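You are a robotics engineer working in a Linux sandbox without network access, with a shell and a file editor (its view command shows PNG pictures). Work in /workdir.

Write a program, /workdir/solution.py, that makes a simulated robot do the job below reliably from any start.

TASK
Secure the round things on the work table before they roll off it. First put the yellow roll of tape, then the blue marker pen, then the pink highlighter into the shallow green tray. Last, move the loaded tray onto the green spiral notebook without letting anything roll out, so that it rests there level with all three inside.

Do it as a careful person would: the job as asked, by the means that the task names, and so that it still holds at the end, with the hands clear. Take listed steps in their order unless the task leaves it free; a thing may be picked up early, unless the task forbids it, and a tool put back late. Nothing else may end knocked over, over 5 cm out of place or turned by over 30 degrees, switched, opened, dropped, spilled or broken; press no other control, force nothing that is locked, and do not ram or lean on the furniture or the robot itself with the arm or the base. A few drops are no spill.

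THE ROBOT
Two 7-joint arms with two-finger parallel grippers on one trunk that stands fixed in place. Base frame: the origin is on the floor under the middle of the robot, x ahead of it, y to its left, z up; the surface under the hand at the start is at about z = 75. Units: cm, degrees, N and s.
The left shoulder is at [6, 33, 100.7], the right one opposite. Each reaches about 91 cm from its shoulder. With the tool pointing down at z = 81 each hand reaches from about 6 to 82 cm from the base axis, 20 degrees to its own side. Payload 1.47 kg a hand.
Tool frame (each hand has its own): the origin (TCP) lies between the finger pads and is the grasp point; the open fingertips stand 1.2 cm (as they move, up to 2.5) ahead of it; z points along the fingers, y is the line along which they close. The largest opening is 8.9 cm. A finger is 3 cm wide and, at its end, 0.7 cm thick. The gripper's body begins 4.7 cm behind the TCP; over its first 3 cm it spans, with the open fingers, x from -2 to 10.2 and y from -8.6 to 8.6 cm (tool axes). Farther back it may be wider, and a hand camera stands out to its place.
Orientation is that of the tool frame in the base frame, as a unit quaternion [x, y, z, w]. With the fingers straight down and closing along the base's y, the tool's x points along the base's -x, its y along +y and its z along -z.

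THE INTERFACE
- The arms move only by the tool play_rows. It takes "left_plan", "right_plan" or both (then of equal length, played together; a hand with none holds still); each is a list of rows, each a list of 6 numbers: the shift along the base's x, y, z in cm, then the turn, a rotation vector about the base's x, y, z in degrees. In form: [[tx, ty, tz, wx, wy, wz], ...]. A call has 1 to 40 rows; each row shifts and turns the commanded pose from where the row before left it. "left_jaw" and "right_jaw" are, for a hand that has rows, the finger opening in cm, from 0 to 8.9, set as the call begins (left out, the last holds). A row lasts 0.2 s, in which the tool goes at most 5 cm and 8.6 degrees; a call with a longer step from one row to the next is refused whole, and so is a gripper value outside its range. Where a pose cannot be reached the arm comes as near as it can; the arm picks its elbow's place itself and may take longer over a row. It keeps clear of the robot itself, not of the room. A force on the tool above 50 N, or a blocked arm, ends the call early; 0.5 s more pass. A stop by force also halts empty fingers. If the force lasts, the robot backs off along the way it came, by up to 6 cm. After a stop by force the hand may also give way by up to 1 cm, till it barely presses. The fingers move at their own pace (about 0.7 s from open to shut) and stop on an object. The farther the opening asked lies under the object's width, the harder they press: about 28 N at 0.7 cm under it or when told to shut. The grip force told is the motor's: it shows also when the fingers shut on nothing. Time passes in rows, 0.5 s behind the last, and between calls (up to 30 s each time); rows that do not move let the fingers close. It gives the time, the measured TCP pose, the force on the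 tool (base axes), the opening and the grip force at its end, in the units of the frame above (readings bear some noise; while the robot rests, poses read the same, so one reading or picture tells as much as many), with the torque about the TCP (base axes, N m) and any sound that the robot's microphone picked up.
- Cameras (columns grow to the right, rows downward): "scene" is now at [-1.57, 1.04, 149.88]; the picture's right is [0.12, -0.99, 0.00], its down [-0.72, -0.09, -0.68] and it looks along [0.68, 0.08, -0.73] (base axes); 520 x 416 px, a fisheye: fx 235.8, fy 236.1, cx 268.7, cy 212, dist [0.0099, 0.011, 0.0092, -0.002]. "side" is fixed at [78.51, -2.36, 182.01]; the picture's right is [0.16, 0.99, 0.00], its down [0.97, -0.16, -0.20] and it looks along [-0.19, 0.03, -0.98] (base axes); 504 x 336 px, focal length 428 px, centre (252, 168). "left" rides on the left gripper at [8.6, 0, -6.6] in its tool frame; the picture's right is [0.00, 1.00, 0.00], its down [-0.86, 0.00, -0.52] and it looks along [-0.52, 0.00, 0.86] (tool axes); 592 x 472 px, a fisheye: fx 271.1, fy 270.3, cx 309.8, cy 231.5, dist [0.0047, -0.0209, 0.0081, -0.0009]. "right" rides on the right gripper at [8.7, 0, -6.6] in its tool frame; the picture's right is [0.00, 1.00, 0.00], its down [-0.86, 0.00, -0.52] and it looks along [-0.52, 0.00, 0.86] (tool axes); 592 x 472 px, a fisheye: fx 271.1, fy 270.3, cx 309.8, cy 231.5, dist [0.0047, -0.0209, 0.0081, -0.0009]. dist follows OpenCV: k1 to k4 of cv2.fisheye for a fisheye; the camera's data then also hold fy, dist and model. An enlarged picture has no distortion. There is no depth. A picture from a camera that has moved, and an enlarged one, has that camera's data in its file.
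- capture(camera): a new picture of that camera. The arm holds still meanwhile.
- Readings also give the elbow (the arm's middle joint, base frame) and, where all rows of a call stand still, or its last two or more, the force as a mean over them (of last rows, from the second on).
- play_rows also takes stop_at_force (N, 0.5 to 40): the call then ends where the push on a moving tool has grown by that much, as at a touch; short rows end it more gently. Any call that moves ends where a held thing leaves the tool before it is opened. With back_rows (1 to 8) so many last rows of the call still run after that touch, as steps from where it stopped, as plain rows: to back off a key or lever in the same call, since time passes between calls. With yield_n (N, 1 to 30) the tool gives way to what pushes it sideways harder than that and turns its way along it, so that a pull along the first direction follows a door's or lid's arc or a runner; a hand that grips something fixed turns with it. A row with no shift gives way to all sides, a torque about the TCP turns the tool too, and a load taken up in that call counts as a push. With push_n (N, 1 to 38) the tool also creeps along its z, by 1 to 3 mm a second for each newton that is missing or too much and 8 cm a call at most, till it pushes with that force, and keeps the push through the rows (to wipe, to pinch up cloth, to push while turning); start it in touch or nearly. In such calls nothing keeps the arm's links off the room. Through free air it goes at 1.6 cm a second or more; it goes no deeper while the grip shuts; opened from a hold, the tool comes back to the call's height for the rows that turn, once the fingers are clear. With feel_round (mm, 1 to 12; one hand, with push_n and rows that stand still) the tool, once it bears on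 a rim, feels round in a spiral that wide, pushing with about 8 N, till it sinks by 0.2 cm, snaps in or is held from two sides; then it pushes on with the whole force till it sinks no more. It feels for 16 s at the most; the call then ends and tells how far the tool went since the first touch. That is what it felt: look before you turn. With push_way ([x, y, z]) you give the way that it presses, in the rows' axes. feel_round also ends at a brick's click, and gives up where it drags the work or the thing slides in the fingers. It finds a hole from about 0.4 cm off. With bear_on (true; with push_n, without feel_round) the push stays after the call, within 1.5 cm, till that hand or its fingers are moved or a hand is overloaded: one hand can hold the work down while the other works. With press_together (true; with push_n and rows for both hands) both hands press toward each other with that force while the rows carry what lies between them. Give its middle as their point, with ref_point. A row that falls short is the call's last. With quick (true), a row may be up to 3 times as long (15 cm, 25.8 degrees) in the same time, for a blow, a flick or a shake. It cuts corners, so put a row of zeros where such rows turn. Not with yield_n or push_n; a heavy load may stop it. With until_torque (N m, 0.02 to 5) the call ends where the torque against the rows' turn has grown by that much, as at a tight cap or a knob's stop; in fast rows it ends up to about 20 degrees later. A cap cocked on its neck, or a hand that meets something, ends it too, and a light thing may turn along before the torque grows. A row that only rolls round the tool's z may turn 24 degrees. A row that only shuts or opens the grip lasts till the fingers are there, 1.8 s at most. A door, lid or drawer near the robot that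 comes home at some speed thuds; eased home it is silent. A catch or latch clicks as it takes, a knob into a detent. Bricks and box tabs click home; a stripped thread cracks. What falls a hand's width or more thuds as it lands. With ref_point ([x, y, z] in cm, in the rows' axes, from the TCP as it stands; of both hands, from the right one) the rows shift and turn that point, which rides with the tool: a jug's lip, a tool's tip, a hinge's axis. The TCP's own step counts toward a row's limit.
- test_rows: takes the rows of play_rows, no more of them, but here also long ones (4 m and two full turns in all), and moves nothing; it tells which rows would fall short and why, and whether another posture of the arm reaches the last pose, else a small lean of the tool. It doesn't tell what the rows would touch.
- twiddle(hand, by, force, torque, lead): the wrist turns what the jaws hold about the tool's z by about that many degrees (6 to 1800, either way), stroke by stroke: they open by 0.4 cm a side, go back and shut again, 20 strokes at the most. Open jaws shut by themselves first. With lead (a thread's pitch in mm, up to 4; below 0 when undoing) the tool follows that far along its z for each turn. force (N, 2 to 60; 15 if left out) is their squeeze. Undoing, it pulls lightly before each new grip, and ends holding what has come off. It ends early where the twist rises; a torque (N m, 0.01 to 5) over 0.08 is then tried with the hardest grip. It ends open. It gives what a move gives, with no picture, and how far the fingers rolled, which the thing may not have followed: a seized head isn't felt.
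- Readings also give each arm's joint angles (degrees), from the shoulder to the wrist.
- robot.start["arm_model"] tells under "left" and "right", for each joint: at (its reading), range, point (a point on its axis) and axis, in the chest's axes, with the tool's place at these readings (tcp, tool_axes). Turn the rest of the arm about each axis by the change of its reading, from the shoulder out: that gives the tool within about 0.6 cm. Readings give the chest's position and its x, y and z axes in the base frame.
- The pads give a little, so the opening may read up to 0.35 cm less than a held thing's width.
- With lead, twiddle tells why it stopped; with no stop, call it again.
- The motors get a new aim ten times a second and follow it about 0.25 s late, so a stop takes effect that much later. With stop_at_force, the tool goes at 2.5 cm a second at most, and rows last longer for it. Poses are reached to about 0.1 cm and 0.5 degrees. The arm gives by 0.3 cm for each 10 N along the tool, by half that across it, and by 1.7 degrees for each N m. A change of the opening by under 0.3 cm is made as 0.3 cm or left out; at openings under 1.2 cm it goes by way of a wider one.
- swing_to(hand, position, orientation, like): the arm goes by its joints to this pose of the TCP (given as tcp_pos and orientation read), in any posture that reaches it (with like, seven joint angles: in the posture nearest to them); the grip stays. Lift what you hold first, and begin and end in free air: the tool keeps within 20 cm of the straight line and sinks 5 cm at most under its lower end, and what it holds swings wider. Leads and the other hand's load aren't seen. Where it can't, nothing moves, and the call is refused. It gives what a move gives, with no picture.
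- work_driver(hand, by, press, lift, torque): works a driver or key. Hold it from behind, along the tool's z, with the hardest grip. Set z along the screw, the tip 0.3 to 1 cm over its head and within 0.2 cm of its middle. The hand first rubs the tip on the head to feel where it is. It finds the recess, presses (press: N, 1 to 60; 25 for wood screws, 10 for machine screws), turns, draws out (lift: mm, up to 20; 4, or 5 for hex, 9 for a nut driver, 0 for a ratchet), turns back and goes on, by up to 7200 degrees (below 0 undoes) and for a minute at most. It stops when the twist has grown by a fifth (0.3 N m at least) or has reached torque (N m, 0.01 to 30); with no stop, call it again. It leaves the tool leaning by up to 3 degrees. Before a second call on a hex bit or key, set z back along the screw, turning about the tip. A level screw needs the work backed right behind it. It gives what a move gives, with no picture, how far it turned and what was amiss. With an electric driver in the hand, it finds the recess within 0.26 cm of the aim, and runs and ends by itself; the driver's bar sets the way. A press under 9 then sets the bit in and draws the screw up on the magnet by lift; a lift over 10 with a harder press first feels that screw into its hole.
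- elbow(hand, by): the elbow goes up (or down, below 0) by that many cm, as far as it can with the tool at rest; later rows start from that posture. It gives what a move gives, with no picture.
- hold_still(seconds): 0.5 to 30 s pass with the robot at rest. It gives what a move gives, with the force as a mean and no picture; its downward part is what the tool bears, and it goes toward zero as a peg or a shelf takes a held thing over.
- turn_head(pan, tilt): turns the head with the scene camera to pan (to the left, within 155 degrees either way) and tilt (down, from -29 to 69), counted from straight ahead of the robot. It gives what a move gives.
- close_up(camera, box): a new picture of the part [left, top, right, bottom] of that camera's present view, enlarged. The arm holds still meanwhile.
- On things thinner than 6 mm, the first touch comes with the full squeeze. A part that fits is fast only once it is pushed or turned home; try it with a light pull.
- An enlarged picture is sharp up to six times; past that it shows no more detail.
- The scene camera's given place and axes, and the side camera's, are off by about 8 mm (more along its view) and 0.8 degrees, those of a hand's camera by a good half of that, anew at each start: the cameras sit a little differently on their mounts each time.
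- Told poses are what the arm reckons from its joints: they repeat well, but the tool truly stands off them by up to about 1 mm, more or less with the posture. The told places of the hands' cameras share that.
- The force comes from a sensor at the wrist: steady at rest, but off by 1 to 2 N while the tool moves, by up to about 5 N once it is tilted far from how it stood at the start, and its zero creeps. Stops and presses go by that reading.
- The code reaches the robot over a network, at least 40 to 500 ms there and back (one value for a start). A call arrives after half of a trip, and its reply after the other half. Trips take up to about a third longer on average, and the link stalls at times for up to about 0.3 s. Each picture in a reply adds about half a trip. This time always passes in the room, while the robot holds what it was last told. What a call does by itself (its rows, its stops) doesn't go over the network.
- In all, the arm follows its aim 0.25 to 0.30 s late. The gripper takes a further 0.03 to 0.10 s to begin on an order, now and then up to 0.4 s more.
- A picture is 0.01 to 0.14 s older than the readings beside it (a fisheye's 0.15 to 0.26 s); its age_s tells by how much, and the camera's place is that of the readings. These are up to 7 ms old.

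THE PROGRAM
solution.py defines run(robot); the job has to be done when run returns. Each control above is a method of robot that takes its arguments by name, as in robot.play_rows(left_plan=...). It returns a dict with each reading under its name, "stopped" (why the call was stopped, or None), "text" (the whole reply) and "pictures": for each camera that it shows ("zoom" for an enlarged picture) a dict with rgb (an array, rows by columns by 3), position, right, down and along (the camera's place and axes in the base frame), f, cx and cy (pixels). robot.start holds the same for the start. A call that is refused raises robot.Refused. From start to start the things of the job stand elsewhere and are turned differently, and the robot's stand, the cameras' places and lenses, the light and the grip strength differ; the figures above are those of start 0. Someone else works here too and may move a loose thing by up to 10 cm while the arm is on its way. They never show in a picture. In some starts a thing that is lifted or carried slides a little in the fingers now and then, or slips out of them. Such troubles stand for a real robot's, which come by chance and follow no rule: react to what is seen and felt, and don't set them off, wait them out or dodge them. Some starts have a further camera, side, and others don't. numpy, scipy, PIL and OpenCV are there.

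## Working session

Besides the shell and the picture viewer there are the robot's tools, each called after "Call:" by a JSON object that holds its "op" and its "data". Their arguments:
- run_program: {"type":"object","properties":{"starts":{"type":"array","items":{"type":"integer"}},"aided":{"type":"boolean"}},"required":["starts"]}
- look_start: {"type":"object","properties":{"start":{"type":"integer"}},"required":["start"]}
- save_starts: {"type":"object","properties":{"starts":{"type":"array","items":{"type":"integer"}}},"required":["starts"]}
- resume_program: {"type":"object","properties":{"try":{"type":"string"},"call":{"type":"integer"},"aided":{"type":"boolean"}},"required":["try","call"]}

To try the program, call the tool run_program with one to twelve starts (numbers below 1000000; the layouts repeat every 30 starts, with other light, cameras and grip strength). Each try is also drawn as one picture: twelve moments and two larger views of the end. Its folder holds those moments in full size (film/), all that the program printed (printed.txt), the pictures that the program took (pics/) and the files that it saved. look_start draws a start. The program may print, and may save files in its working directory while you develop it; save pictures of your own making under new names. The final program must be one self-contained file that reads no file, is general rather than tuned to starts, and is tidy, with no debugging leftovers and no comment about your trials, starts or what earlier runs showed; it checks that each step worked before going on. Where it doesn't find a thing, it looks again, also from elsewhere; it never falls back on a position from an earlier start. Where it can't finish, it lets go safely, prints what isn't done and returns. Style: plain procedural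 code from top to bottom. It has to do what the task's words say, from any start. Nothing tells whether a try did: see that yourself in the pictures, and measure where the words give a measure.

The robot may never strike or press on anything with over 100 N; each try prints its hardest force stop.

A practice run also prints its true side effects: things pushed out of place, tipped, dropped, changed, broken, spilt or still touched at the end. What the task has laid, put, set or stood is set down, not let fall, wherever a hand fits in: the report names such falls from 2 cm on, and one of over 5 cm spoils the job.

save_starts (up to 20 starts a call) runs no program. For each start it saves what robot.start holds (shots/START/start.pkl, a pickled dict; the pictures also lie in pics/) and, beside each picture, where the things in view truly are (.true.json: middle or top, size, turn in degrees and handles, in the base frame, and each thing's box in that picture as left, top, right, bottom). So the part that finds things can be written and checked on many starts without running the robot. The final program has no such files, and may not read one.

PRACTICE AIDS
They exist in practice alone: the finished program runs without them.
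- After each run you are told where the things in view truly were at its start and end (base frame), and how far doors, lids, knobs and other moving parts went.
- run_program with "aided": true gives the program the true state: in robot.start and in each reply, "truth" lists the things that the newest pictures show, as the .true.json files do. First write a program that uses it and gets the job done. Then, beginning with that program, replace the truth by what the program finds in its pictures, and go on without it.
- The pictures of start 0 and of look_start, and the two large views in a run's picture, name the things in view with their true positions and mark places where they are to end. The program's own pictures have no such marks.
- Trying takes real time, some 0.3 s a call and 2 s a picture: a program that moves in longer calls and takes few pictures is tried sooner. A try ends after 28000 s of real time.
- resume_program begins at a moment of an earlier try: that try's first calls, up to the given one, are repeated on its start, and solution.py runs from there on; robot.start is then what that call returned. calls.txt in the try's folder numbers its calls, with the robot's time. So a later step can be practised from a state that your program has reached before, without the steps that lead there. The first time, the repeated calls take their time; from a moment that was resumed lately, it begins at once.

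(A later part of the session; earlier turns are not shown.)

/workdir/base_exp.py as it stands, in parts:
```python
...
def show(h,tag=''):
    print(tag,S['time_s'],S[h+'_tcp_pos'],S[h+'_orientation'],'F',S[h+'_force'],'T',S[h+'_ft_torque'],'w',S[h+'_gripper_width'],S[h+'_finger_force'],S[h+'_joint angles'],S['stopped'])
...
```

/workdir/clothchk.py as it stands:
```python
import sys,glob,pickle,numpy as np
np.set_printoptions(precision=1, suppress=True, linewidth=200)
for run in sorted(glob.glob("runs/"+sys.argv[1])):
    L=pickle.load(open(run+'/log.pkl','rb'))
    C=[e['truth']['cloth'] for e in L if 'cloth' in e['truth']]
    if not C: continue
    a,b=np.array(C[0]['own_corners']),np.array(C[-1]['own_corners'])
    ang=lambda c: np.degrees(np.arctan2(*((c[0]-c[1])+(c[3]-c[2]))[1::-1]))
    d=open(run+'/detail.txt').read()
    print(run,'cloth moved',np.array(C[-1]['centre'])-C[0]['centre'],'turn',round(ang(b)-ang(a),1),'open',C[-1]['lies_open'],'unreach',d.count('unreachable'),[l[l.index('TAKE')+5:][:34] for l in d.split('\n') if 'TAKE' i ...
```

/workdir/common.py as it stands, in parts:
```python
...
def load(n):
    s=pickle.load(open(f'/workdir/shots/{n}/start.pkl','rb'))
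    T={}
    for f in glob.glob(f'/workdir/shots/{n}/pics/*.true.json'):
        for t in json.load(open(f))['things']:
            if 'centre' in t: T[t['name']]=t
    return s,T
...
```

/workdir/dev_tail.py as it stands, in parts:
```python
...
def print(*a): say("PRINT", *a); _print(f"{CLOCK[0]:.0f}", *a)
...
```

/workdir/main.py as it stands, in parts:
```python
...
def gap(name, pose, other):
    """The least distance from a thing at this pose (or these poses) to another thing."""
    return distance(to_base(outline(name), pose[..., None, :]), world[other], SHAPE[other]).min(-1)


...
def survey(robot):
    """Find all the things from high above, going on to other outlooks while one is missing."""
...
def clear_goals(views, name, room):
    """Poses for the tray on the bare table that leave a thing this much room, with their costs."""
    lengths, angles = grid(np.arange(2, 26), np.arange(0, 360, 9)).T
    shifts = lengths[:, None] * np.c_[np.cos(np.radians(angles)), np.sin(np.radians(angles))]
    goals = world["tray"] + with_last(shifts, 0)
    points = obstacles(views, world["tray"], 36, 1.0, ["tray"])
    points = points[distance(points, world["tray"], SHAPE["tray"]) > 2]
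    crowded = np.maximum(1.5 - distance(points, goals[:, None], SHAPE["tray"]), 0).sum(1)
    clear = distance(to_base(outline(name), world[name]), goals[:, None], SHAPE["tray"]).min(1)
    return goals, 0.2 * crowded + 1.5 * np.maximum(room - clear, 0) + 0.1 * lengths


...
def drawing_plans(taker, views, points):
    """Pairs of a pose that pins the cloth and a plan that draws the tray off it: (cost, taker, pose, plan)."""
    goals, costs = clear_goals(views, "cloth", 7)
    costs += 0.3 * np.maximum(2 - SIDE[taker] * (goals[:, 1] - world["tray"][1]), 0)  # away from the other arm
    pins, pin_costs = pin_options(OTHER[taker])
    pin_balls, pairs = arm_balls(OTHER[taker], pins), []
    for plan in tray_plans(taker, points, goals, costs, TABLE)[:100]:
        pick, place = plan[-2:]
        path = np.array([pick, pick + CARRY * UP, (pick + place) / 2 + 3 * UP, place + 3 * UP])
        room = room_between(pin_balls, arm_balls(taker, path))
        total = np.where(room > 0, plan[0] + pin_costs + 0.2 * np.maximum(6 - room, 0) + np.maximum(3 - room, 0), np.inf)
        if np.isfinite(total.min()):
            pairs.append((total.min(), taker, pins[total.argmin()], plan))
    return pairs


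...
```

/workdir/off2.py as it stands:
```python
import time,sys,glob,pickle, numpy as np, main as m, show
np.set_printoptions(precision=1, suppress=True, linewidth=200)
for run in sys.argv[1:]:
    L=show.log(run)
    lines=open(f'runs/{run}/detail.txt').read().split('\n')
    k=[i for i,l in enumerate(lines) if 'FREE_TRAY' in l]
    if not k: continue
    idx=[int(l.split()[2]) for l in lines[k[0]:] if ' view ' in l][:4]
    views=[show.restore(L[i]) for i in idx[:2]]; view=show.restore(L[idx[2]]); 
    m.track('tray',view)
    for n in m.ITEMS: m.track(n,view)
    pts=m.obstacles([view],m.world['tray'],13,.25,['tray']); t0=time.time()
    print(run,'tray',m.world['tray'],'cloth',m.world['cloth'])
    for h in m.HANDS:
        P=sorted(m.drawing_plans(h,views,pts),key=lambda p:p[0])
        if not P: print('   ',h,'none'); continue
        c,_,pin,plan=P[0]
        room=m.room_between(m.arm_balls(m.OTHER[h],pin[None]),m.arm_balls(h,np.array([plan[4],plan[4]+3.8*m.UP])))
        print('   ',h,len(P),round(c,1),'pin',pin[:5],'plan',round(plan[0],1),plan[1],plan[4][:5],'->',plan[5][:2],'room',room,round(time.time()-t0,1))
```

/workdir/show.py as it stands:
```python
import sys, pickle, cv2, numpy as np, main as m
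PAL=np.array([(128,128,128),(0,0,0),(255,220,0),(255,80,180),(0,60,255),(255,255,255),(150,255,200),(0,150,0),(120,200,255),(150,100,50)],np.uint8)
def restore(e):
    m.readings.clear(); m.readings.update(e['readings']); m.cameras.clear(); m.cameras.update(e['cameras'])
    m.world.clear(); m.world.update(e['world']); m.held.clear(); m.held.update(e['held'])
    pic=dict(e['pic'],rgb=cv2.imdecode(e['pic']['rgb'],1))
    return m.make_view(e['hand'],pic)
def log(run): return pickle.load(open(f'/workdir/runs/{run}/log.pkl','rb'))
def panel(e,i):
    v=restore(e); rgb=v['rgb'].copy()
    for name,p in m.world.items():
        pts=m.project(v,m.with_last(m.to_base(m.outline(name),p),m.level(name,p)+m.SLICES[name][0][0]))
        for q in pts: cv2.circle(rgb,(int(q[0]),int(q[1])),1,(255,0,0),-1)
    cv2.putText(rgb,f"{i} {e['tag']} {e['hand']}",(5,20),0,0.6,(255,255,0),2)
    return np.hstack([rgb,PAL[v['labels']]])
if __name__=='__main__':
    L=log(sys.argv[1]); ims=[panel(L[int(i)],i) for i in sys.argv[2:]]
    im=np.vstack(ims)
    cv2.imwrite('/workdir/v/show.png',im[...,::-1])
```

View /workdir/runs/025_start21/film.png

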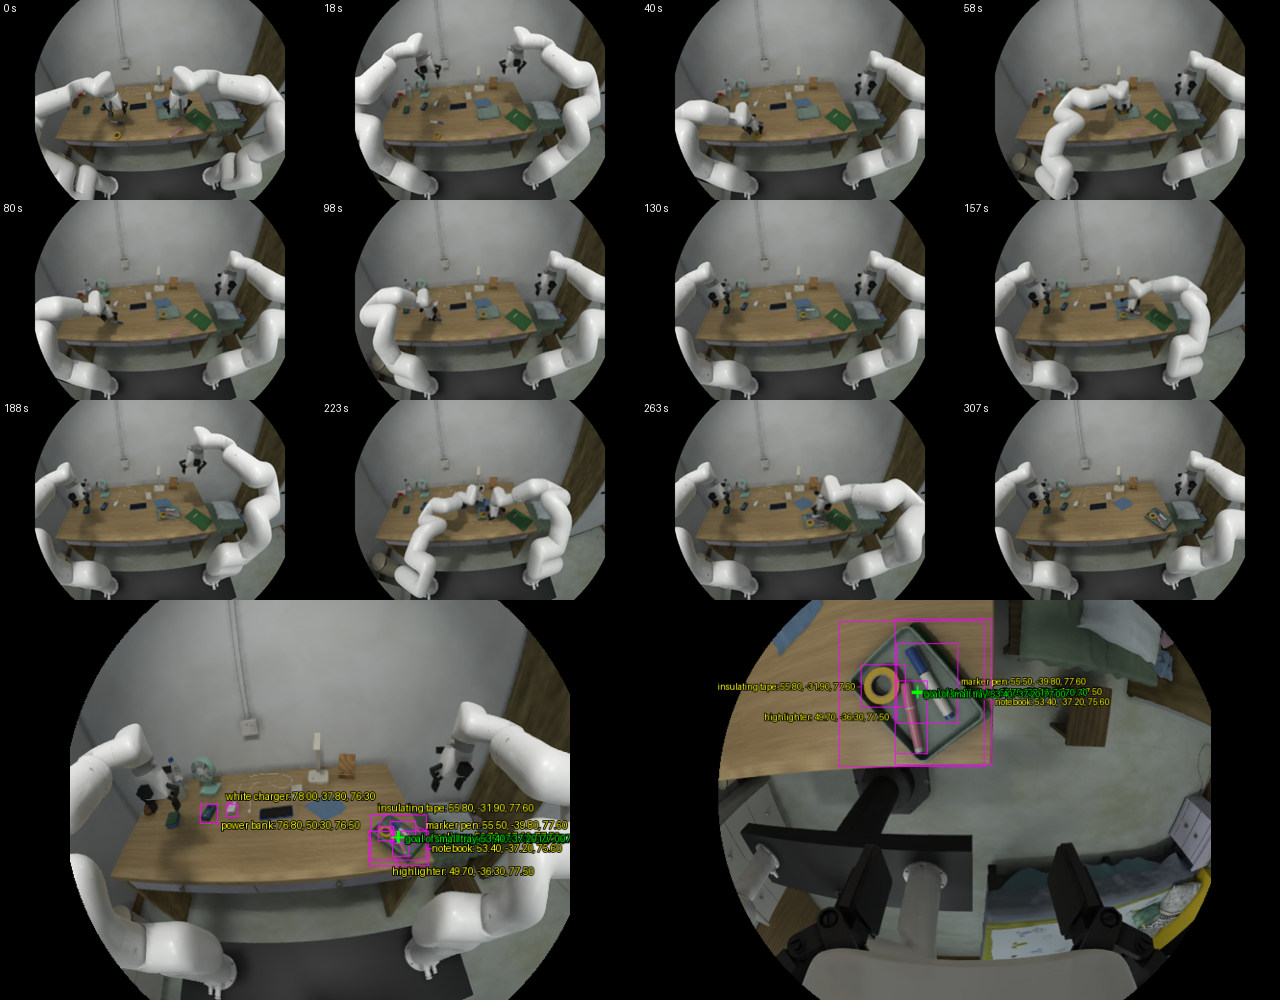

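```bash
cd /workdir && for r in $(ls -d runs/0[01]*_start* runs/020* | sed 's#runs/##'); do [ -f runs/$r/log.pkl ] && grep -q FREE_TRAY runs/$r/detail.txt && python3 clothchk.py $r 2>/dev/null | cut -c1-150; done; awk '/FREE_TRAY/{f=1} f' runs/025_start21/detail.txt | grep -v "locate \(tape\|marker\|highlighter\)" | cut -c1-190 | head -30; python3 - <<'EOF'
import pickle,numpy as np
np.set_printoptions(precision=1, suppress=True, linewidth=200)
for r,(a,b) in {'025_start21':(205,262),'025_start8':(160,215)}.items():
  T=pickle.load(open(f'/workdir/runs/{r}/trace.pkl','rb'))
  for e in T:
    if a<e['t']<b: print(round(e['t'],1), e['poses']['left'], e['poses']['right'], e['force']['left'], e['force']['right'])
  L=pickle.load(open(f'/workdir/runs/{r}/log.pkl','rb'))
  last=None
  for e in L:
    c=e['truth'].get('cloth')
    if c and c['own_corners']!=last: last=c['own_corners']; print(round(e['t']),last)
EOF
```

```text
runs/014_start0 cloth moved [-0.2  0.6  0.1] turn -4.5 open 0.96 unreach 17 ['left tray [-3.   6.8  0. ] 30 1.1', 'right tray [0.  6.8 0. ] 0 1.79999'
runs/014_start24 cloth moved [0.  0.3 0. ] turn -5.5 open 0.97 unreach 6 ['left tray [  3.   -6.8 180. ] 30 1', 'right tray [  1.   -6.8 180. ] 0 1']
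runs/014_start5 cloth moved [1.  0.8 0. ] turn -1.0 open 1.0 unreach 125 ['left tray [  3.   -6.8 180. ] 30 1', 'right tray [  1.    6.8 180. ] 30 ']
runs/014_start9 cloth moved [-0.3  0.1  0. ] turn -2.2 open 1.0 unreach 2 ['left tray [  3.   -6.8 180. ] 30 1', 'right tray [  0.    6.8 180. ] 0 1']
runs/015_start12 cloth moved [ 0.  -0.2  0.1] turn 2.5 open 1.0 unreach 0 ['left tray [  0.    6.8 180. ] 0 1.', 'right tray [0.  6.8 0. ] 0 1.79999']
runs/015_start14 cloth moved [-1.3 -0.4  0.2] turn 13.8 open 0.92 unreach 0 ['left tray [1.  6.8 0. ] -10 1.7999', 'right tray [0.  6.8 0. ] 0 1.79999
runs/015_start19 cloth moved [-0.3 -0.1  0. ] turn -2.3 open 1.0 unreach 0 ['left tray [-2.   6.8  0. ] 30 1.79', 'right tray [0.  6.8 0. ] 0 1.79999'
runs/015_start21 cloth moved [-0.3 -0.4  0.1] turn 6.7 open 0.94 unreach 0 ['left tray [  0.    6.8 180. ] 20 1', 'right tray [0.  6.8 0. ] 0 1.79999'
runs/015_start35 cloth moved [-0.1  0.   0. ] turn -1.7 open 1.0 unreach 0 ['left tray [  7.   -6.8 180. ] 30 1', 'right tray [  1.    6.8 180. ] 30 '
runs/018_start15 cloth moved [0. 0. 0.] turn -1.5 open 1.0 unreach 0 ['right tray [-6.   6.8  0. ] 0 1.79', 'left tray [  2.    6.8 180. ] 40 1', 'rig
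runs/018_start20 cloth moved [0.  0.1 0. ] turn 0.6 open 1.0 unreach 0 ['left tray [0.  6.8 0. ] 0 1.799999', 'left tray [0.  6.8 0. ] 0 1.799999', 'r
runs/020_start122 cloth moved [0.2 0.  0. ] turn -1.5 open 1.0 unreach 0 ['left tray [0.  6.8 0. ] 0 1.799999', 'right tray [ 0.  -6.8  0. ] 10 1.7']
runs/020_start136 cloth moved [-0.1 -0.1  0.2] turn 5.8 open 0.91 unreach 3 ['left tray [  0.    6.8 180. ] 40 1', 'right tray [0.  6.8 0. ] 0 1.79999
173 FREE_TRAY
173 SURVEY
180 view 15 survey  left
180 view 16 survey  right
180   locate notebook True [ 53.8  -37.36  36.89] err [ 0.4  -0.16  0.89]
180   locate tray True [ 63.71 -12.08  93.86] err [0.01 0.02 0.86]
180   locate cloth True [76.33 -8.38 16.33] err 
191 view 17 look_over tray right
191   locate tray True [ 63.68 -12.15  93.83] err [-0.02 -0.05  0.83]
209   lower left 0.16 [ 77.94  -6.01  78.05 -28.23  30.07   0.16] 2.52
211 TAKE right tray [  0.    6.8 180. ] -10 1.7999999999999998
216 view 18 take tray right
216   locate tray True [ 63.88 -12.2   93.5 ] err [0.18 0.   0.5 ]
223   lower right -0.06 [ 57.05 -13.11  78.15 -86.51  -9.98   0.06] 1.8
240   lower right 0.98 [ 48.04 -17.57  79.44 -85.97  -9.4    0.49] 0.4
262 view 19 look_over tray right
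262   locate tray True [ 54.69 -16.8   94.52] err [-0.11 -0.3   0.52]
262   locate notebook True [ 53.62 -37.07  36.72] err [0.22 0.13 0.72]
262 MOVE_TRAY
262 view 20 look_over tray right
262   locate tray True [ 54.7  -16.79  94.54] err [-0.1  -0.29  0.54]
262 TAKE right tray [ 0.  -6.8  0. ] 0 1.7999999999999998
269 view 21 take tray right
269   locate tray True [ 54.6  -16.71  94.37] err [-0.2  -0.21  0.37]
275   lower right 0.73 [ 61.36 -16.14  78.72  94.3   -0.25  -0.07] 1.76
289 view 22 move_tray  left
289   locate notebook True [ 54.4  -37.62  37.28] err [ 1.   -0.42  1.28]
292   lower right 1.19 [ 57.68 -42.6   80.73  36.94   0.25   0.04] 0.4
303 view 23 look_over tray right
303   locate tray True [ 53.66 -37.07  37.53] err [-0.04  0.03  0.53]
209.4 [ 77.9  -6.   78.  -28.2  30.1   0.2] [ 48.  -46.  108.1   0.2   0.    0.1] [0.4, 0.5, 2.6] [-0.3, 0.1, 0.3]
211.4 [ 78.2  -6.2  78.  -28.2  31.    0. ] [ 48.  -46.  108.1   0.2   0.    0.1] [-1.7, 1.9, 14.8] [-0.3, 0.2, 0.5]
215.5 [ 78.2  -6.2  78.  -28.2  31.2   0.1] [ 57.  -13.   82.3 -86.3 -10.1   0. ] [-1.3, 1.4, 15.6] [-0.1, 0.1, 0.2]
215.5 [ 78.2  -6.2  78.  -28.2  31.2   0.1] [ 57.  -13.   82.3 -86.3 -10.1   0. ] [-1.3, 1.4, 15.6] [-0.1, 0.1, 0.2]
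217.9 [ 78.2  -6.2  78.  -28.2  31.2   0.1] [ 57.1 -13.1  81.7 -86.1 -10.1   0. ] [-0.9, 1.4, 15.4] [0.0, 0.2, 0.5]
222.6 [ 78.2  -6.2  78.  -28.2  31.2   0.1] [ 57.  -13.1  78.2 -86.5 -10.    0.1] [-0.8, 1.6, 14.9] [-0.5, 0.6, 0.5]
224.1 [ 78.2  -6.2  78.  -28.2  31.2   0.1] [ 57.  -13.1  78.3 -86.5 -10.    0.1] [-0.8, 1.5, 14.9] [-0.8, 0.2, 0.3]
226.0 [ 78.2  -6.2  78.  -28.2  31.2   0.1] [ 57.  -13.1  78.3 -86.6 -10.    0.1] [-0.7, 1.3, 15.1] [-0.4, -0.2, 0.1]
228.3 [ 78.2  -6.2  78.  -28.2  31.2   0.1] [ 57.1 -13.1  81.7 -86.6 -10.1  -0.2] [-0.8, 1.6, 15.3] [-0.2, 0.1, -1.9]
232.2 [ 78.3  -6.2  77.9 -28.4  31.4   0.4] [ 48.  -17.6  81.4 -86.3 -10.1  -0.1] [-0.1, 1.3, 15.6] [-0.5, 0.0, -1.4]
233.6 [ 78.3  -6.2  77.9 -28.4  31.4   0.4] [ 48.  -17.5  81.4 -86.3 -10.1  -0.1] [-0.2, 1.2, 15.8] [-0.2, 0.0, -1.1]
235.3 [ 77.9  -6.   81.4 -28.4  30.2   0.1] [ 48.  -17.5  81.4 -86.3 -10.1  -0.1] [0.1, 0.3, 1.4] [-0.3, -0.1, -1.1]
236.8 [ 77.9  -6.   81.4 -28.4  30.2   0.1] [ 48.  -17.6  81.4 -85.8 -10.1   0.2] [0.7, 0.5, 1.4] [-0.2, 0.1, -0.9]
239.8 [ 77.9  -6.   81.5 -28.4  30.2   0.1] [ 48.  -17.6  79.4 -86.   -9.4   0.5] [0.6, 0.5, 1.4] [-0.2, 0.5, -0.3]
241.6 [ 77.9  -6.   81.5 -28.4  30.2   0.1] [ 48.  -17.6  79.4 -85.9 -10.    0.1] [0.4, 0.4, 1.5] [-0.1, 0.3, 0.4]
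243.7 [ 77.9  -6.   81.5 -28.4  30.2   0. ] [ 48.  -17.5  84.  -85.9 -10.1   0.2] [0.4, 0.3, 1.6] [0.0, 0.0, 0.4]
245.8 [ 77.9  -6.   81.5 -28.4  30.2   0.1] [ 48.  -17.6  93.  -86.   -9.6   0.2] [0.7, 0.6, 1.4] [-0.3, -0.6, 0.3]
249.4 [ 77.9  -6.   81.5 -28.4  30.2   0. ] [ 48.  -46.  108.1   0.3  -0.2  -0.1] [0.3, 0.5, 1.5] [-0.1, -0.3, 0.3]
251.2 [ 77.9  -6.   84.  -28.4  30.2   0.1] [ 48.  -46.  108.1   0.2  -0.2  -0.1] [0.7, 0.7, 1.4] [0.1, 0.1, 0.2]
253.4 [ 69.9   0.8  85.4 -28.4  30.2   0.1] [ 48.  -45.9 108.1   0.2  -0.2  -0.1] [0.4, 0.7, 1.7] [-0.1, -0.2, 0.2]
255.3 [ 69.9   0.8  93.  -28.4  30.2   0.1] [ 48.  -45.9 108.1   0.2  -0.2  -0.1] [0.0, 0.7, 1.7] [-0.3, 0.5, 0.1]
259.4 [ 48.   46.  108.    0.3  -0.   -0.3] [ 48.  -45.9 108.1   0.2  -0.2  -0.1] [0.4, -0.1, -0.1] [0.1, 0.1, 0.3]
18 [[82.2, 0.7, 75.1], [68.6, -3.2, 75.0], [71.5, -17.4, 75.1], [85.4, -13.5, 75.1]]
75 [[82.2, 0.7, 75.1], [68.6, -3.1, 75.0], [71.4, -17.3, 75.1], [85.3, -13.4, 75.1]]
123 [[81.9, 0.7, 75.1], [68.3, -3.1, 75.0], [71.1, -17.2, 75.1], [85.0, -13.4, 75.1]]
173 [[81.8, 0.8, 75.1], [68.3, -3.1, 75.0], [71.1, -17.2, 75.0], [85.0, -13.4, 75.1]]
216 [[82.2, 0.5, 75.1], [68.5, -3.1, 75.0], [71.1, -17.3, 75.0], [85.1, -13.7, 75.1]]
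262 [[78.5, 1.8, 75.1], [67.5, -6.6, 75.5], [75.0, -18.6, 75.1], [86.7, -10.1, 75.1]]
160.1 [ 47.9  46.  108.   -0.2   0.3  -0.2] [ 78.5 -10.3  81.7  48.   40.1  -0.2] [0.0, -0.4, 0.4] [0.2, -0.1, 0.4]
165.2 [ 47.9  46.  108.   -0.2   0.3  -0.2] [ 78.5 -10.3  77.9  48.1  40.1  -0.1] [0.0, -0.4, 0.4] [0.1, -0.2, 1.2]
167.0 [ 47.9  46.  108.   -0.1   0.3  -0.2] [ 78.9 -10.3  77.8  48.1  40.9  -0.3] [-0.1, -0.4, 0.4] [-2.6, -0.5, 15.7]
170.7 [64.5  4.2 82.  16.2  0.2  0.3] [ 78.9 -10.3  77.8  48.   41.1  -0.4] [-0.1, 0.0, 0.3] [-1.6, 0.7, 15.4]
170.7 [64.5  4.2 82.  16.2  0.2  0.3] [ 78.9 -10.3  77.8  48.   41.1  -0.4] [-0.1, 0.0, 0.3] [-1.6, 0.7, 15.4]
172.5 [65.   4.  81.4 16.2 -0.  -0.3] [ 78.9 -10.3  77.8  48.   41.1  -0.4] [-0.5, -0.2, 0.3] [-1.5, 0.3, 15.2]
176.9 [65.   4.  78.2 16.2 -0.  -0.3] [ 78.9 -10.3  77.8  48.   41.1  -0.4] [-0.4, -0.1, 0.8] [-1.1, 0.5, 15.1]
178.2 [65.   4.  78.3 16.2 -0.  -0.3] [ 78.9 -10.3  77.8  48.   41.1  -0.4] [-0.3, 0.0, 0.6] [-1.1, 0.7, 14.8]
179.8 [65.   4.  78.3 16.2 -0.  -0.3] [ 78.9 -10.3  77.8  48.   41.1  -0.4] [-0.2, 0.0, 0.7] [-1.3, 0.6, 14.9]
181.8 [65.   4.  81.7 16.2  0.1 -0.2] [ 78.9 -10.3  77.8  48.   41.1  -0.4] [-0.2, 0.0, -1.0] [-1.0, 0.4, 15.1]
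187.7 [56.4 20.4 81.2 16.2 -0.3  0. ] [ 78.9 -10.   77.8  48.2  41.2  -0.3] [0.0, -0.3, -0.9] [-1.4, 2.4, 15.5]
188.8 [56.4 20.4 81.2 16.2 -0.3  0. ] [ 78.9 -10.   77.8  48.2  41.2  -0.3] [0.0, -0.3, -1.1] [-1.5, 2.6, 15.5]
190.2 [56.4 20.4 81.1 16.2 -0.3  0.2] [ 78.5 -10.3  81.5  48.1  40.   -0. ] [0.1, -0.4, -0.9] [0.0, 0.3, -0.3]
191.4 [56.3 20.2 81.2 16.7  0.1 -0.2] [ 78.5 -10.3  81.5  48.3  40.1  -0. ] [0.1, -0.4, -1.1] [0.4, 0.1, -0.1]
194.3 [56.3 20.3 79.1 16.7  0.1 -0.4] [ 78.5 -10.3  81.5  48.3  40.1  -0. ] [-0.1, -0.1, -0.5] [0.2, -0.1, 0.0]
195.9 [56.3 20.3 79.1 16.7  0.1 -0.4] [ 78.5 -10.3  81.5  48.3  40.1  -0. ] [-0.3, -0.1, 0.5] [0.1, 0.2, 0.0]
197.7 [56.3 20.3 83.9 16.7  0.1 -0.4] [ 78.5 -10.3  81.5  48.3  40.1  -0. ] [-0.3, -0.4, 0.1] [0.3, 0.1, 0.0]
199.6 [56.3 20.2 93.  16.7  0.1 -0.4] [ 78.5 -10.3  81.5  48.3  40.1  -0. ] [-0.3, -0.1, 0.4] [0.2, -0.2, 0.0]
202.3 [ 48.   46.  108.    0.   -0.    0.2] [ 78.5 -10.3  81.5  48.3  40.1  -0. ] [0.2, -0.2, 0.4] [0.3, 0.0, 0.1]
203.8 [ 48.   46.  108.   -0.   -0.    0.2] [ 78.5 -10.3  84.   48.3  40.1  -0. ] [0.2, -0.3, 0.5] [0.2, 0.0, -0.1]
205.4 [ 48.   46.  108.    0.   -0.    0.2] [ 71.3 -14.7  85.5  48.1  40.2  -0. ] [-0.1, -0.1, 0.6] [0.2, 0.1, -0.1]
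207.0 [ 48.   46.  108.    0.   -0.    0.2] [ 71.3 -14.9  93.   48.1  40.1   0. ] [0.1, -0.1, 0.6] [0.3, 0.2, 0.1]
210.4 [ 48.   46.  108.   -0.   -0.    0.2] [ 48.  -46.  107.9   0.   -0.2  -0.1] [0.1, -0.2, 0.6] [0.1, -0.1, -0.3]
213.2 [ 52.6  15.7  94.  -20.4   9.7  -0.1] [ 48.  -46.  107.9   0.1  -0.2  -0.1] [0.2, -0.2, 0.8] [0.1, 0.1, 0.1]
213.2 [ 52.6  15.7  94.  -20.4   9.7  -0.1] [ 48.  -46.  107.9   0.1  -0.2  -0.1] [0.2, -0.2, 0.8] [0.1, 0.1, 0.1]
15 [[82.2, 5.7, 75.1], [68.6, 1.7, 75.0], [71.5, -12.4, 75.1], [85.4, -8.5, 75.1]]
62 [[81.9, 5.7, 75.1], [68.2, 1.7, 75.0], [71.3, -12.4, 75.1], [85.2, -8.4, 75.1]]
100 [[81.8, 5.9, 75.1], [68.2, 1.9, 75.0], [71.3, -12.3, 75.1], [85.1, -8.2, 75.1]]
171 [[81.7, 5.9, 75.1], [68.2, 1.8, 75.0], [71.8, -12.1, 75.1], [85.4, -7.9, 75.1]]
213 [[80.1, 5.9, 75.1], [67.8, -0.3, 75.7], [72.6, -13.2, 75.1], [85.0, -7.7, 75.1]]grep: runs/004_start0/detail.txt: No such file or directory
grep: runs/004_start5/detail.txt: No such file or directory
grep: runs/010_start2/detail.txt: No such file or directory
```

```bash
cd /workdir && python3 - <<'EOF'
s=open('main.py').read()
def rep(a,b):
    global s
    assert s.count(a)==1,(s.count(a),a)
    s=s.replace(a,b)
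rep('''    return goals, 0.2 * crowded + 1.5 * np.maximum(room - clear, 0) + 0.1 * lengths
''','''    astride = np.maximum(1.5 - gap("tray", goals, "notebook"), 0)
    return goals, 0.2 * crowded + 2 * astride + 1.5 * np.maximum(room - clear, 0) + 0.1 * lengths
''')
rep('''        total = np.where(room > 0, plan[0] + pin_costs + 0.2 * np.maximum(6 - room, 0) + np.maximum(3 - room, 0), np.inf)
''','''        closeness = np.where(room > 0, 0.2 * np.maximum(6 - room, 0) + np.maximum(3 - room, 0), np.inf)
        total = plan[0] + pin_costs + closeness
''')
open('main.py','w').write(s)
EOF
cat > cloth_tail.py <<'EOF'
PIN_OPENING = 6.0
def move_tray(robot):
    survey(robot); raise SystemExit
_run4 = run
def run(robot):
    try: _run4(robot)
    except SystemExit: pass
EOF
cat main.py dev_tail.py cloth_tail.py > solution.py
for r in 025_start21 025_start8 015_start14 025_start16; do t=$(grep -m1 FREE_TRAY runs/$r/detail.txt | cut -d' ' -f1); echo $r $t $(awk -v t=$t '$2<t+0.6' runs/$r/calls.txt | tail -1); done; sed -i 's/^import time,sys,glob,pickle, numpy as np, main as m, show/&\nimport os; m.PIN_OPENING=float(os.environ.get("PO",2.5))/' off2.py; PO=6 python3 off2.py 025_start16 025_start17 021_start18 025_start23 025_start9 025_start21 025_start8 020_start122 015_start14 014_start5 014_start0
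```

```text
025_start21 173 80 173.2 s capture
025_start8 139 81 138.7 s capture
015_start14 165 93 164.7 s capture
025_start16 159 79 159.0 s capture
025_start16 tray [63.8 -1.5 63.6] cloth [71.7  1.1 12.8]
    left 82 9.0 pin [78.2 -4.2 77.6 52.1 30. ] plan 2.8 [ -1.    6.8 180. ] [  57.3    0.6   78.2 -116.4    0. ] -> [40.3  9.2] room [5.8] 1.3
    right 82 10.0 pin [ 76.6  -0.4  77.5 -25.3  20. ] plan 3.8 [-3.   6.8  0. ] [55.7 -2.6 78.6 63.6 40. ] -> [38.6 -8.2] room [3.] 2.9
025_start17 tray [58.3 -5.6 97.6] cloth [71.8 -3.7 15.2]
    left 47 2.9 pin [71.8 -5.  77.3 53.2 10. ] plan 1.9 [  1.    6.8 180. ] [ 51.3  -4.7  78.6 -82.4  20. ] -> [41.8 -1.6] room [3.3] 1.8
    right 81 1.9 pin [ 72.1  -1.9  77.5 -58.1  20. ] plan 1.4 [0.  6.8 0. ] [51.5 -6.5 78.2 97.6  0. ] -> [43.  -9.3] room [6.] 4.0
021_start18 tray [56.9 -1.2 21.5] cloth [71.6 -4.1 14.4]
    left 84 2.7 pin [75.1 -4.3 77.5 22.5 20. ] plan 1.8 [0.  6.8 0. ] [54.4  5.1 78.2 21.5  0. ] -> [50.1 18.5] room [5.7] 2.0
    right 77 4.5 pin [ 73.5  -5.2  77.5 -29.5  20. ] plan 3.1 [-1.  -6.8  0. ] [57.  -8.5 78.6 21.5 40. ] -> [ 47.3 -15.5] room [3.3] 3.5
025_start23 tray [ 61.   -4.4 171.9] cloth [71.7 -8.8 13.3]
    left 97 3.9 pin [ 74.7  -9.9  77.3 -11.6  10. ] plan 2.2 [  0.   -6.8 180. ] [61.6  2.4 78.5 -8.1 10. ] -> [46.3  7.3] room [4.] 1.4
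    right 40 8.9 pin [ 74.7  -6.5  77.5 -29.9  20. ] plan 3.2 [  0.    6.8 180. ] [ 58.5 -10.9  78.6  -8.1  40. ] -> [ 43.4 -18.7] room [4.4] 3.2
025_start9 tray [ 70.3  -6.8 165.9] cloth [82.  -3.6 13.3]
    left 64 11.9 pin [83.8 -3.  77.6 51.6 40. ] plan 3.2 [  1.   -6.8 180. ] [ 69.4   0.4  78.6 -14.1  40. ] -> [56.  13.8] room [4.6] 1.0
    right 100 6.2 pin [ 82.9   3.1  77.6 -51.7  40. ] plan 1.7 [  0.    6.8 180. ] [ 68.6 -13.4  78.2 -14.1   0. ] -> [ 55.3 -17.8] room [11.] 2.4
025_start21 tray [ 63.7 -12.1  93.8] cloth [76.3 -8.4 16.3]
    left 62 5.0 pin [ 77.4 -10.6  77.5  47.7  20. ] plan 2.6 [  1.    6.8 180. ] [ 56.7 -10.   78.6 -86.2  40. ] -> [46.3 -6.6] room [3.3] 1.2
    right 97 3.9 pin [ 78.3  -7.   77.6 -29.   30. ] plan 2.2 [  0.    6.8 180. ] [ 56.9 -13.   78.5 -86.2 -10. ] -> [ 47.  -14.6] room [7.1] 3.5
025_start8 tray [66.5 -2.3 16.6] cloth [76.2 -3.7 14. ]
    left 74 8.6 pin [81.6 -9.3 77.6 47.9 40. ] plan 2.1 [0.  6.8 0. ] [64.5  4.2 78.2 16.6  0. ] -> [56.4 20.3] room [10.] 1.5
    right 55 11.3 pin [ 79.8   3.   77.6 -22.1  30. ] plan 2.6 [ 0.  -6.8  0. ] [67.2 -9.1 78.7 16.6 30. ] -> [ 53.  -16.4] room [6.1] 2.8
020_start122 tray [64.7  4.  13.7] cloth [76.5  1.3 13.6]
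    left 100 6.3 pin [80.5 -2.7 77.6 52.6 40. ] plan 2.0 [0.  6.8 0. ] [63.  10.7 78.2 13.7  0. ] -> [55.3 25.8] room [10.5] 1.9
    right 81 9.0 pin [79.7  6.2 77.5 10.3 20. ] plan 3.4 [-1.  -6.8  0. ] [63.8 -3.2 78.6 13.7 40. ] -> [50.9 -5.2] room [3.5] 3.2
015_start14 tray [71.5  3.9 87.8] cloth [80.9  1.3 14.3]
    left 98 9.4 pin [82.1 -0.7 77.6 23.  40. ] plan 2.7 [1.  6.8 0. ] [ 64.8   5.5  78.5  87.8 -10. ] -> [50.9  7.7] room [3.8] 1.4
    right 92 10.5 pin [ 82.3   4.4  77.6 -20.6  30. ] plan 3.6 [-4.   6.8  0. ] [64.5 -1.4 78.6 87.8 40. ] -> [50.7 -3.6] room [3.2] 2.5
014_start5 tray [ 70.7 -11.7 161.9] cloth [81.7 -8.8 14.6]
    left 53 11.5 pin [ 85.1 -10.1  77.6  16.2  30. ] plan 4.3 [  4.   -6.8 180. ] [ 67.6  -3.5  78.6 -18.1  40. ] -> [54.6 14.3] room [3.] 0.8
    right 83 7.5 pin [ 81.4  -1.4  77.6 -55.   40. ] plan 1.8 [  0.    6.8 180. ] [ 68.6 -18.1  78.2 -18.1   0. ] -> [ 55.2 -24.9] room [10.8] 2.4
014_start0 tray [65.7 -7.9 25.7] cloth [76.2 -8.1 14.9]
    left 99 8.7 pin [ 82.5 -13.3  77.6  44.9  40. ] plan 2.2 [0.  6.8 0. ] [62.8 -1.8 78.2 25.7  0. ] -> [54.6 14.2] room [10.3] 1.3
    right 83 10.6 pin [ 78.8  -1.6  77.6 -25.4  30. ] plan 2.7 [ 0.  -6.8  0. ] [ 67.6 -14.6  78.7  25.7  30. ] -> [ 53.8 -24.6] room [6.3] 2.7
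```

Call:
{"op": "resume_program", "data": {"try": "025_start21", "call": 80, "aided": true}}

```text
start 21: the program ran to its end; ended at 304 s after 54 calls; force stops 0; side effects: none; picture: runs/026_start21/film.png
truly, at the start (base frame, cm): insulating tape middle [43.6, 30.2, 75.9], turned -57.0 degrees; small tray top [64.0, -12.3, 75.5], turned -86.0 degrees; marker pen middle [57.1, 33.7, 75.9], turned -101.0 degrees; highlighter middle [42.9, -15.2, 75.8], turned -61.0 degrees; small tray middle [64.0, -12.3, 76.3], turned -86.0 degrees; notebook middle [53.4, -37.2, 75.6], turned -54.0 degrees; blue phone middle [75.0, 15.0, 75.4], turned 4.0 degrees; table phone plug middle [77.5, 28.5, 75.3], turned -87.0 degrees; gadget drawer middle [58.7, -10.5, 62.3], slid to 0.0 (shut 0.0, open 32.8); white charger middle [78.0, 37.8, 76.3], turned -95.0 degrees; screen cloth middle [76.7, -8.8, 75.1], its own corners [[82.2, 0.7, 75.1], [68.6, -3.2, 75.0], [71.5, -17.4, 75.1], [85.4, -13.5, 75.1]], 100% lying open; table wide usb plug middle [82.5, 37.4, 76.4], turned -95.0 degrees
truly, at the end (base frame, cm): insulating tape middle [50.8, -9.1, 76.3], turned -52.0 degrees; small tray top [53.7, -13.5, 75.4], turned -86.0 degrees; marker pen middle [57.6, -13.7, 76.3], turned 84.0 degrees; highlighter middle [51.7, -16.9, 76.2], turned 64.0 degrees; small tray middle [53.7, -13.5, 76.2], turned -86.0 degrees; notebook middle [53.4, -37.2, 75.6], turned -54.0 degrees; lamp head middle [95.5, -6.6, 100.7], turned to -0.4 degrees (shut -20.0, open 50.0)
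truly, parts that move: gadget drawer slides from 0 (shut) to 328 (open) mm: 0 at the start, 0 to 0 on the way, 0 at the end; lamp head turns from -20 (shut) to 50 (open) degrees: -0.4 at the start, -0.4 to -0.4 on the way, -0.4 at the end; stationery drawer slides from 0 (shut) to 328 (open) mm: 0 at the start, 0 to 0 on the way, 0 at the end; lamp button slides from 0 (shut) to 2 (open) mm: -0 at the start, -0 to -0 on the way, -0 at the end; blue phone power key slides from 0 (shut) to 1 (open) mm: -0 at the start, -0 to -0 on the way, -0 at the end
{'far': (0.73, 'tape', 1), 'near': (0.62, 'notebook', 2)} {'left': array([-0.54,  0.  , -0.21]), 'right': array([ 0.36,  0.15, -0.15])}
```

Call:
{"op": "resume_program", "data": {"try": "025_start8", "call": 81, "aided": true}}

```text
start 8: the program ran to its end; ended at 246 s after 53 calls; force stops 0; side effects: none; picture: runs/027_start8/film.png
truly, at the start (base frame, cm): insulating tape middle [67.0, 19.6, 75.9], turned -85.0 degrees; small tray top [66.9, -2.3, 75.5], turned 16.0 degrees; marker pen middle [68.5, 32.2, 75.9], turned 1.0 degrees; highlighter middle [43.8, -15.0, 75.8], turned 45.0 degrees; small tray middle [66.9, -2.3, 76.3], turned 16.0 degrees; notebook middle [56.8, -34.8, 75.6], turned 15.0 degrees; blue phone middle [75.0, 20.0, 75.4], turned 4.0 degrees; table phone plug middle [77.5, 33.5, 75.3], turned -87.0 degrees; screen cloth middle [76.7, -3.8, 75.1], its own corners [[82.2, 5.7, 75.1], [68.6, 1.7, 75.0], [71.5, -12.4, 75.1], [85.4, -8.5, 75.1]], 100% lying open; white charger middle [78.0, 42.8, 76.3], turned -95.0 degrees; empty cable box middle [87.8, 9.8, 76.3], turned -176.0 degrees; gadget drawer middle [58.7, -5.5, 62.3], slid to 0.0 (shut 0.0, open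 32.8); table wide usb plug middle [82.5, 42.4, 76.4], turned -95.0 degrees; lamp head middle [95.5, -1.6, 100.7], turned to -0.4 degrees (shut -20.0, open 50.0)
truly, at the end (base frame, cm): insulating tape middle [52.7, 14.3, 76.3], turned -143.0 degrees; small tray top [58.1, 13.9, 75.4], turned 17.0 degrees; marker pen middle [60.5, 8.5, 76.2], turned 17.0 degrees; highlighter middle [61.2, 14.9, 76.2], turned 41.0 degrees; small tray middle [58.1, 13.9, 76.2], turned 17.0 degrees; notebook middle [56.8, -34.8, 75.6], turned 15.0 degrees
truly, parts that move: gadget drawer slides from 0 (shut) to 328 (open) mm: 0 at the start, 0 to 0 on the way, 0 at the end; lamp head turns from -20 (shut) to 50 (open) degrees: -0.4 at the start, -0.4 to -0.4 on the way, -0.4 at the end; stationery drawer slides from 0 (shut) to 328 (open) mm: 0 at the start, 0 to 0 on the way, 0 at the end; fan rotor turns from 0 (shut) to 360 (open) degrees: 0 at the start, 0 to 0 on the way, 0 at the end; fan button slides from 0 (shut) to 2 (open) mm: -0 at the start, -0 to -0 on the way, -0 at the end; lamp button slides from 0 (shut) to 2 (open) mm: -0 at the start, -0 to -0 on the way, -0 at the end; blue phone power key slides from 0 (shut) to 1 (open) mm: -0 at the start, -0 to -0 on the way, -0 at the end
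{'far': (0.65, 'highlighter', 4), 'near': (0.49, 'highlighter', 7)} {'left': array([-0.45, -0.09, -0.24]), 'right': array([-0.3 , -0.03,  0.18])}
```

Call:
{"op": "resume_program", "data": {"try": "015_start14", "call": 93, "aided": true}}

```text
start 14: the program ran to its end; ended at 269 s after 52 calls; force stops 0; side effects: none; picture: runs/028_start14/film.png
truly, at the start (base frame, cm): insulating tape middle [49.7, 12.3, 75.9], turned -100.0 degrees; small tray top [72.0, 3.8, 75.5], turned -92.0 degrees; marker pen middle [48.8, 35.1, 75.9], turned -141.0 degrees; highlighter middle [49.3, -7.2, 75.8], turned -165.0 degrees; small tray middle [72.0, 3.8, 76.3], turned -92.0 degrees; notebook middle [68.0, -27.1, 75.6], turned -90.0 degrees; blue phone middle [80.0, 25.0, 75.4], turned 4.0 degrees
truly, at the end (base frame, cm): insulating tape middle [55.5, 10.8, 76.3], turned -84.0 degrees; small tray top [57.7, 6.1, 75.4], turned -92.0 degrees; marker pen middle [63.5, 6.0, 76.4], turned -93.0 degrees; highlighter middle [59.4, 2.3, 76.2], turned -114.0 degrees; small tray middle [57.7, 6.1, 76.2], turned -92.0 degrees; notebook middle [68.0, -27.1, 75.6], turned -90.0 degrees
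truly, parts that move: gadget drawer slides from 0 (shut) to 328 (open) mm: 0 at the start, 0 to 0 on the way, 0 at the end; lamp head turns from -20 (shut) to 50 (open) degrees: -0.4 at the start, -0.4 to -0.4 on the way, -0.4 at the end; stationery drawer slides from 0 (shut) to 328 (open) mm: 0 at the start, 0 to 0 on the way, 0 at the end; lamp button slides from 0 (shut) to 2 (open) mm: -0 at the start, -0 to -0 on the way, -0 at the end; blue phone power key slides from 0 (shut) to 1 (open) mm: -0 at the start, -0 to -0 on the way, -0 at the end
{'far': (0.66, 'tray', 9), 'near': (0.49, 'marker', 2)} {'left': array([ 0.24,  0.45, -0.57]), 'right': array([ 0.3 , -0.66, -0.42])}
```

```bash
cd /workdir && python3 clothchk.py '02[678]_*'; python3 - <<'EOF'
import cv2,numpy as np,sys
sys.path.insert(0,'/workdir')
import show, common
ims=[]
for r in ('026_start21','027_start8','028_start14'):
    L=show.log(r); e=L[-1]; v=show.restore(e)
    ims.append(common.top(v,75,60,100,-25,15,8))
    print(r,[ (round(x['t']),x['truth']['cloth']['own_corners']) for x in L if 'cloth' in x['truth']][-1])
cv2.imwrite('/workdir/v/cl.png',np.hstack(ims)[...,::-1])
EOF
```

```text
runs/026_start21 cloth moved [0.5 0.9 0.4] turn 8.8 open 0.87 unreach 0 ['right tray [  0.    6.8 180. ] -10']
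runs/027_start8 cloth moved [0.5 1.4 0.3] turn -15.8 open 0.93 unreach 0 ['left tray [0.  6.8 0. ] 0 1.799999']
runs/028_start14 cloth moved [-0.2  0.1  0. ] turn 1.8 open 1.0 unreach 0 ['left tray [1.  6.8 0. ] -10 1.7999']
026_start21 (302, [[81.1, 0.3, 75.1], [68.4, -3.5, 75.2], [73.6, -16.6, 75.1], [85.7, -9.1, 75.1]])
027_start8 (246, [[83.5, 5.5, 75.1], [71.5, 4.9, 76.1], [70.0, -8.5, 75.1], [84.0, -8.8, 75.1]])
028_start14 (269, [[86.1, 11.0, 75.1], [73.0, 6.7, 75.4], [76.1, -7.2, 75.1], [89.8, -3.1, 75.1]])
```

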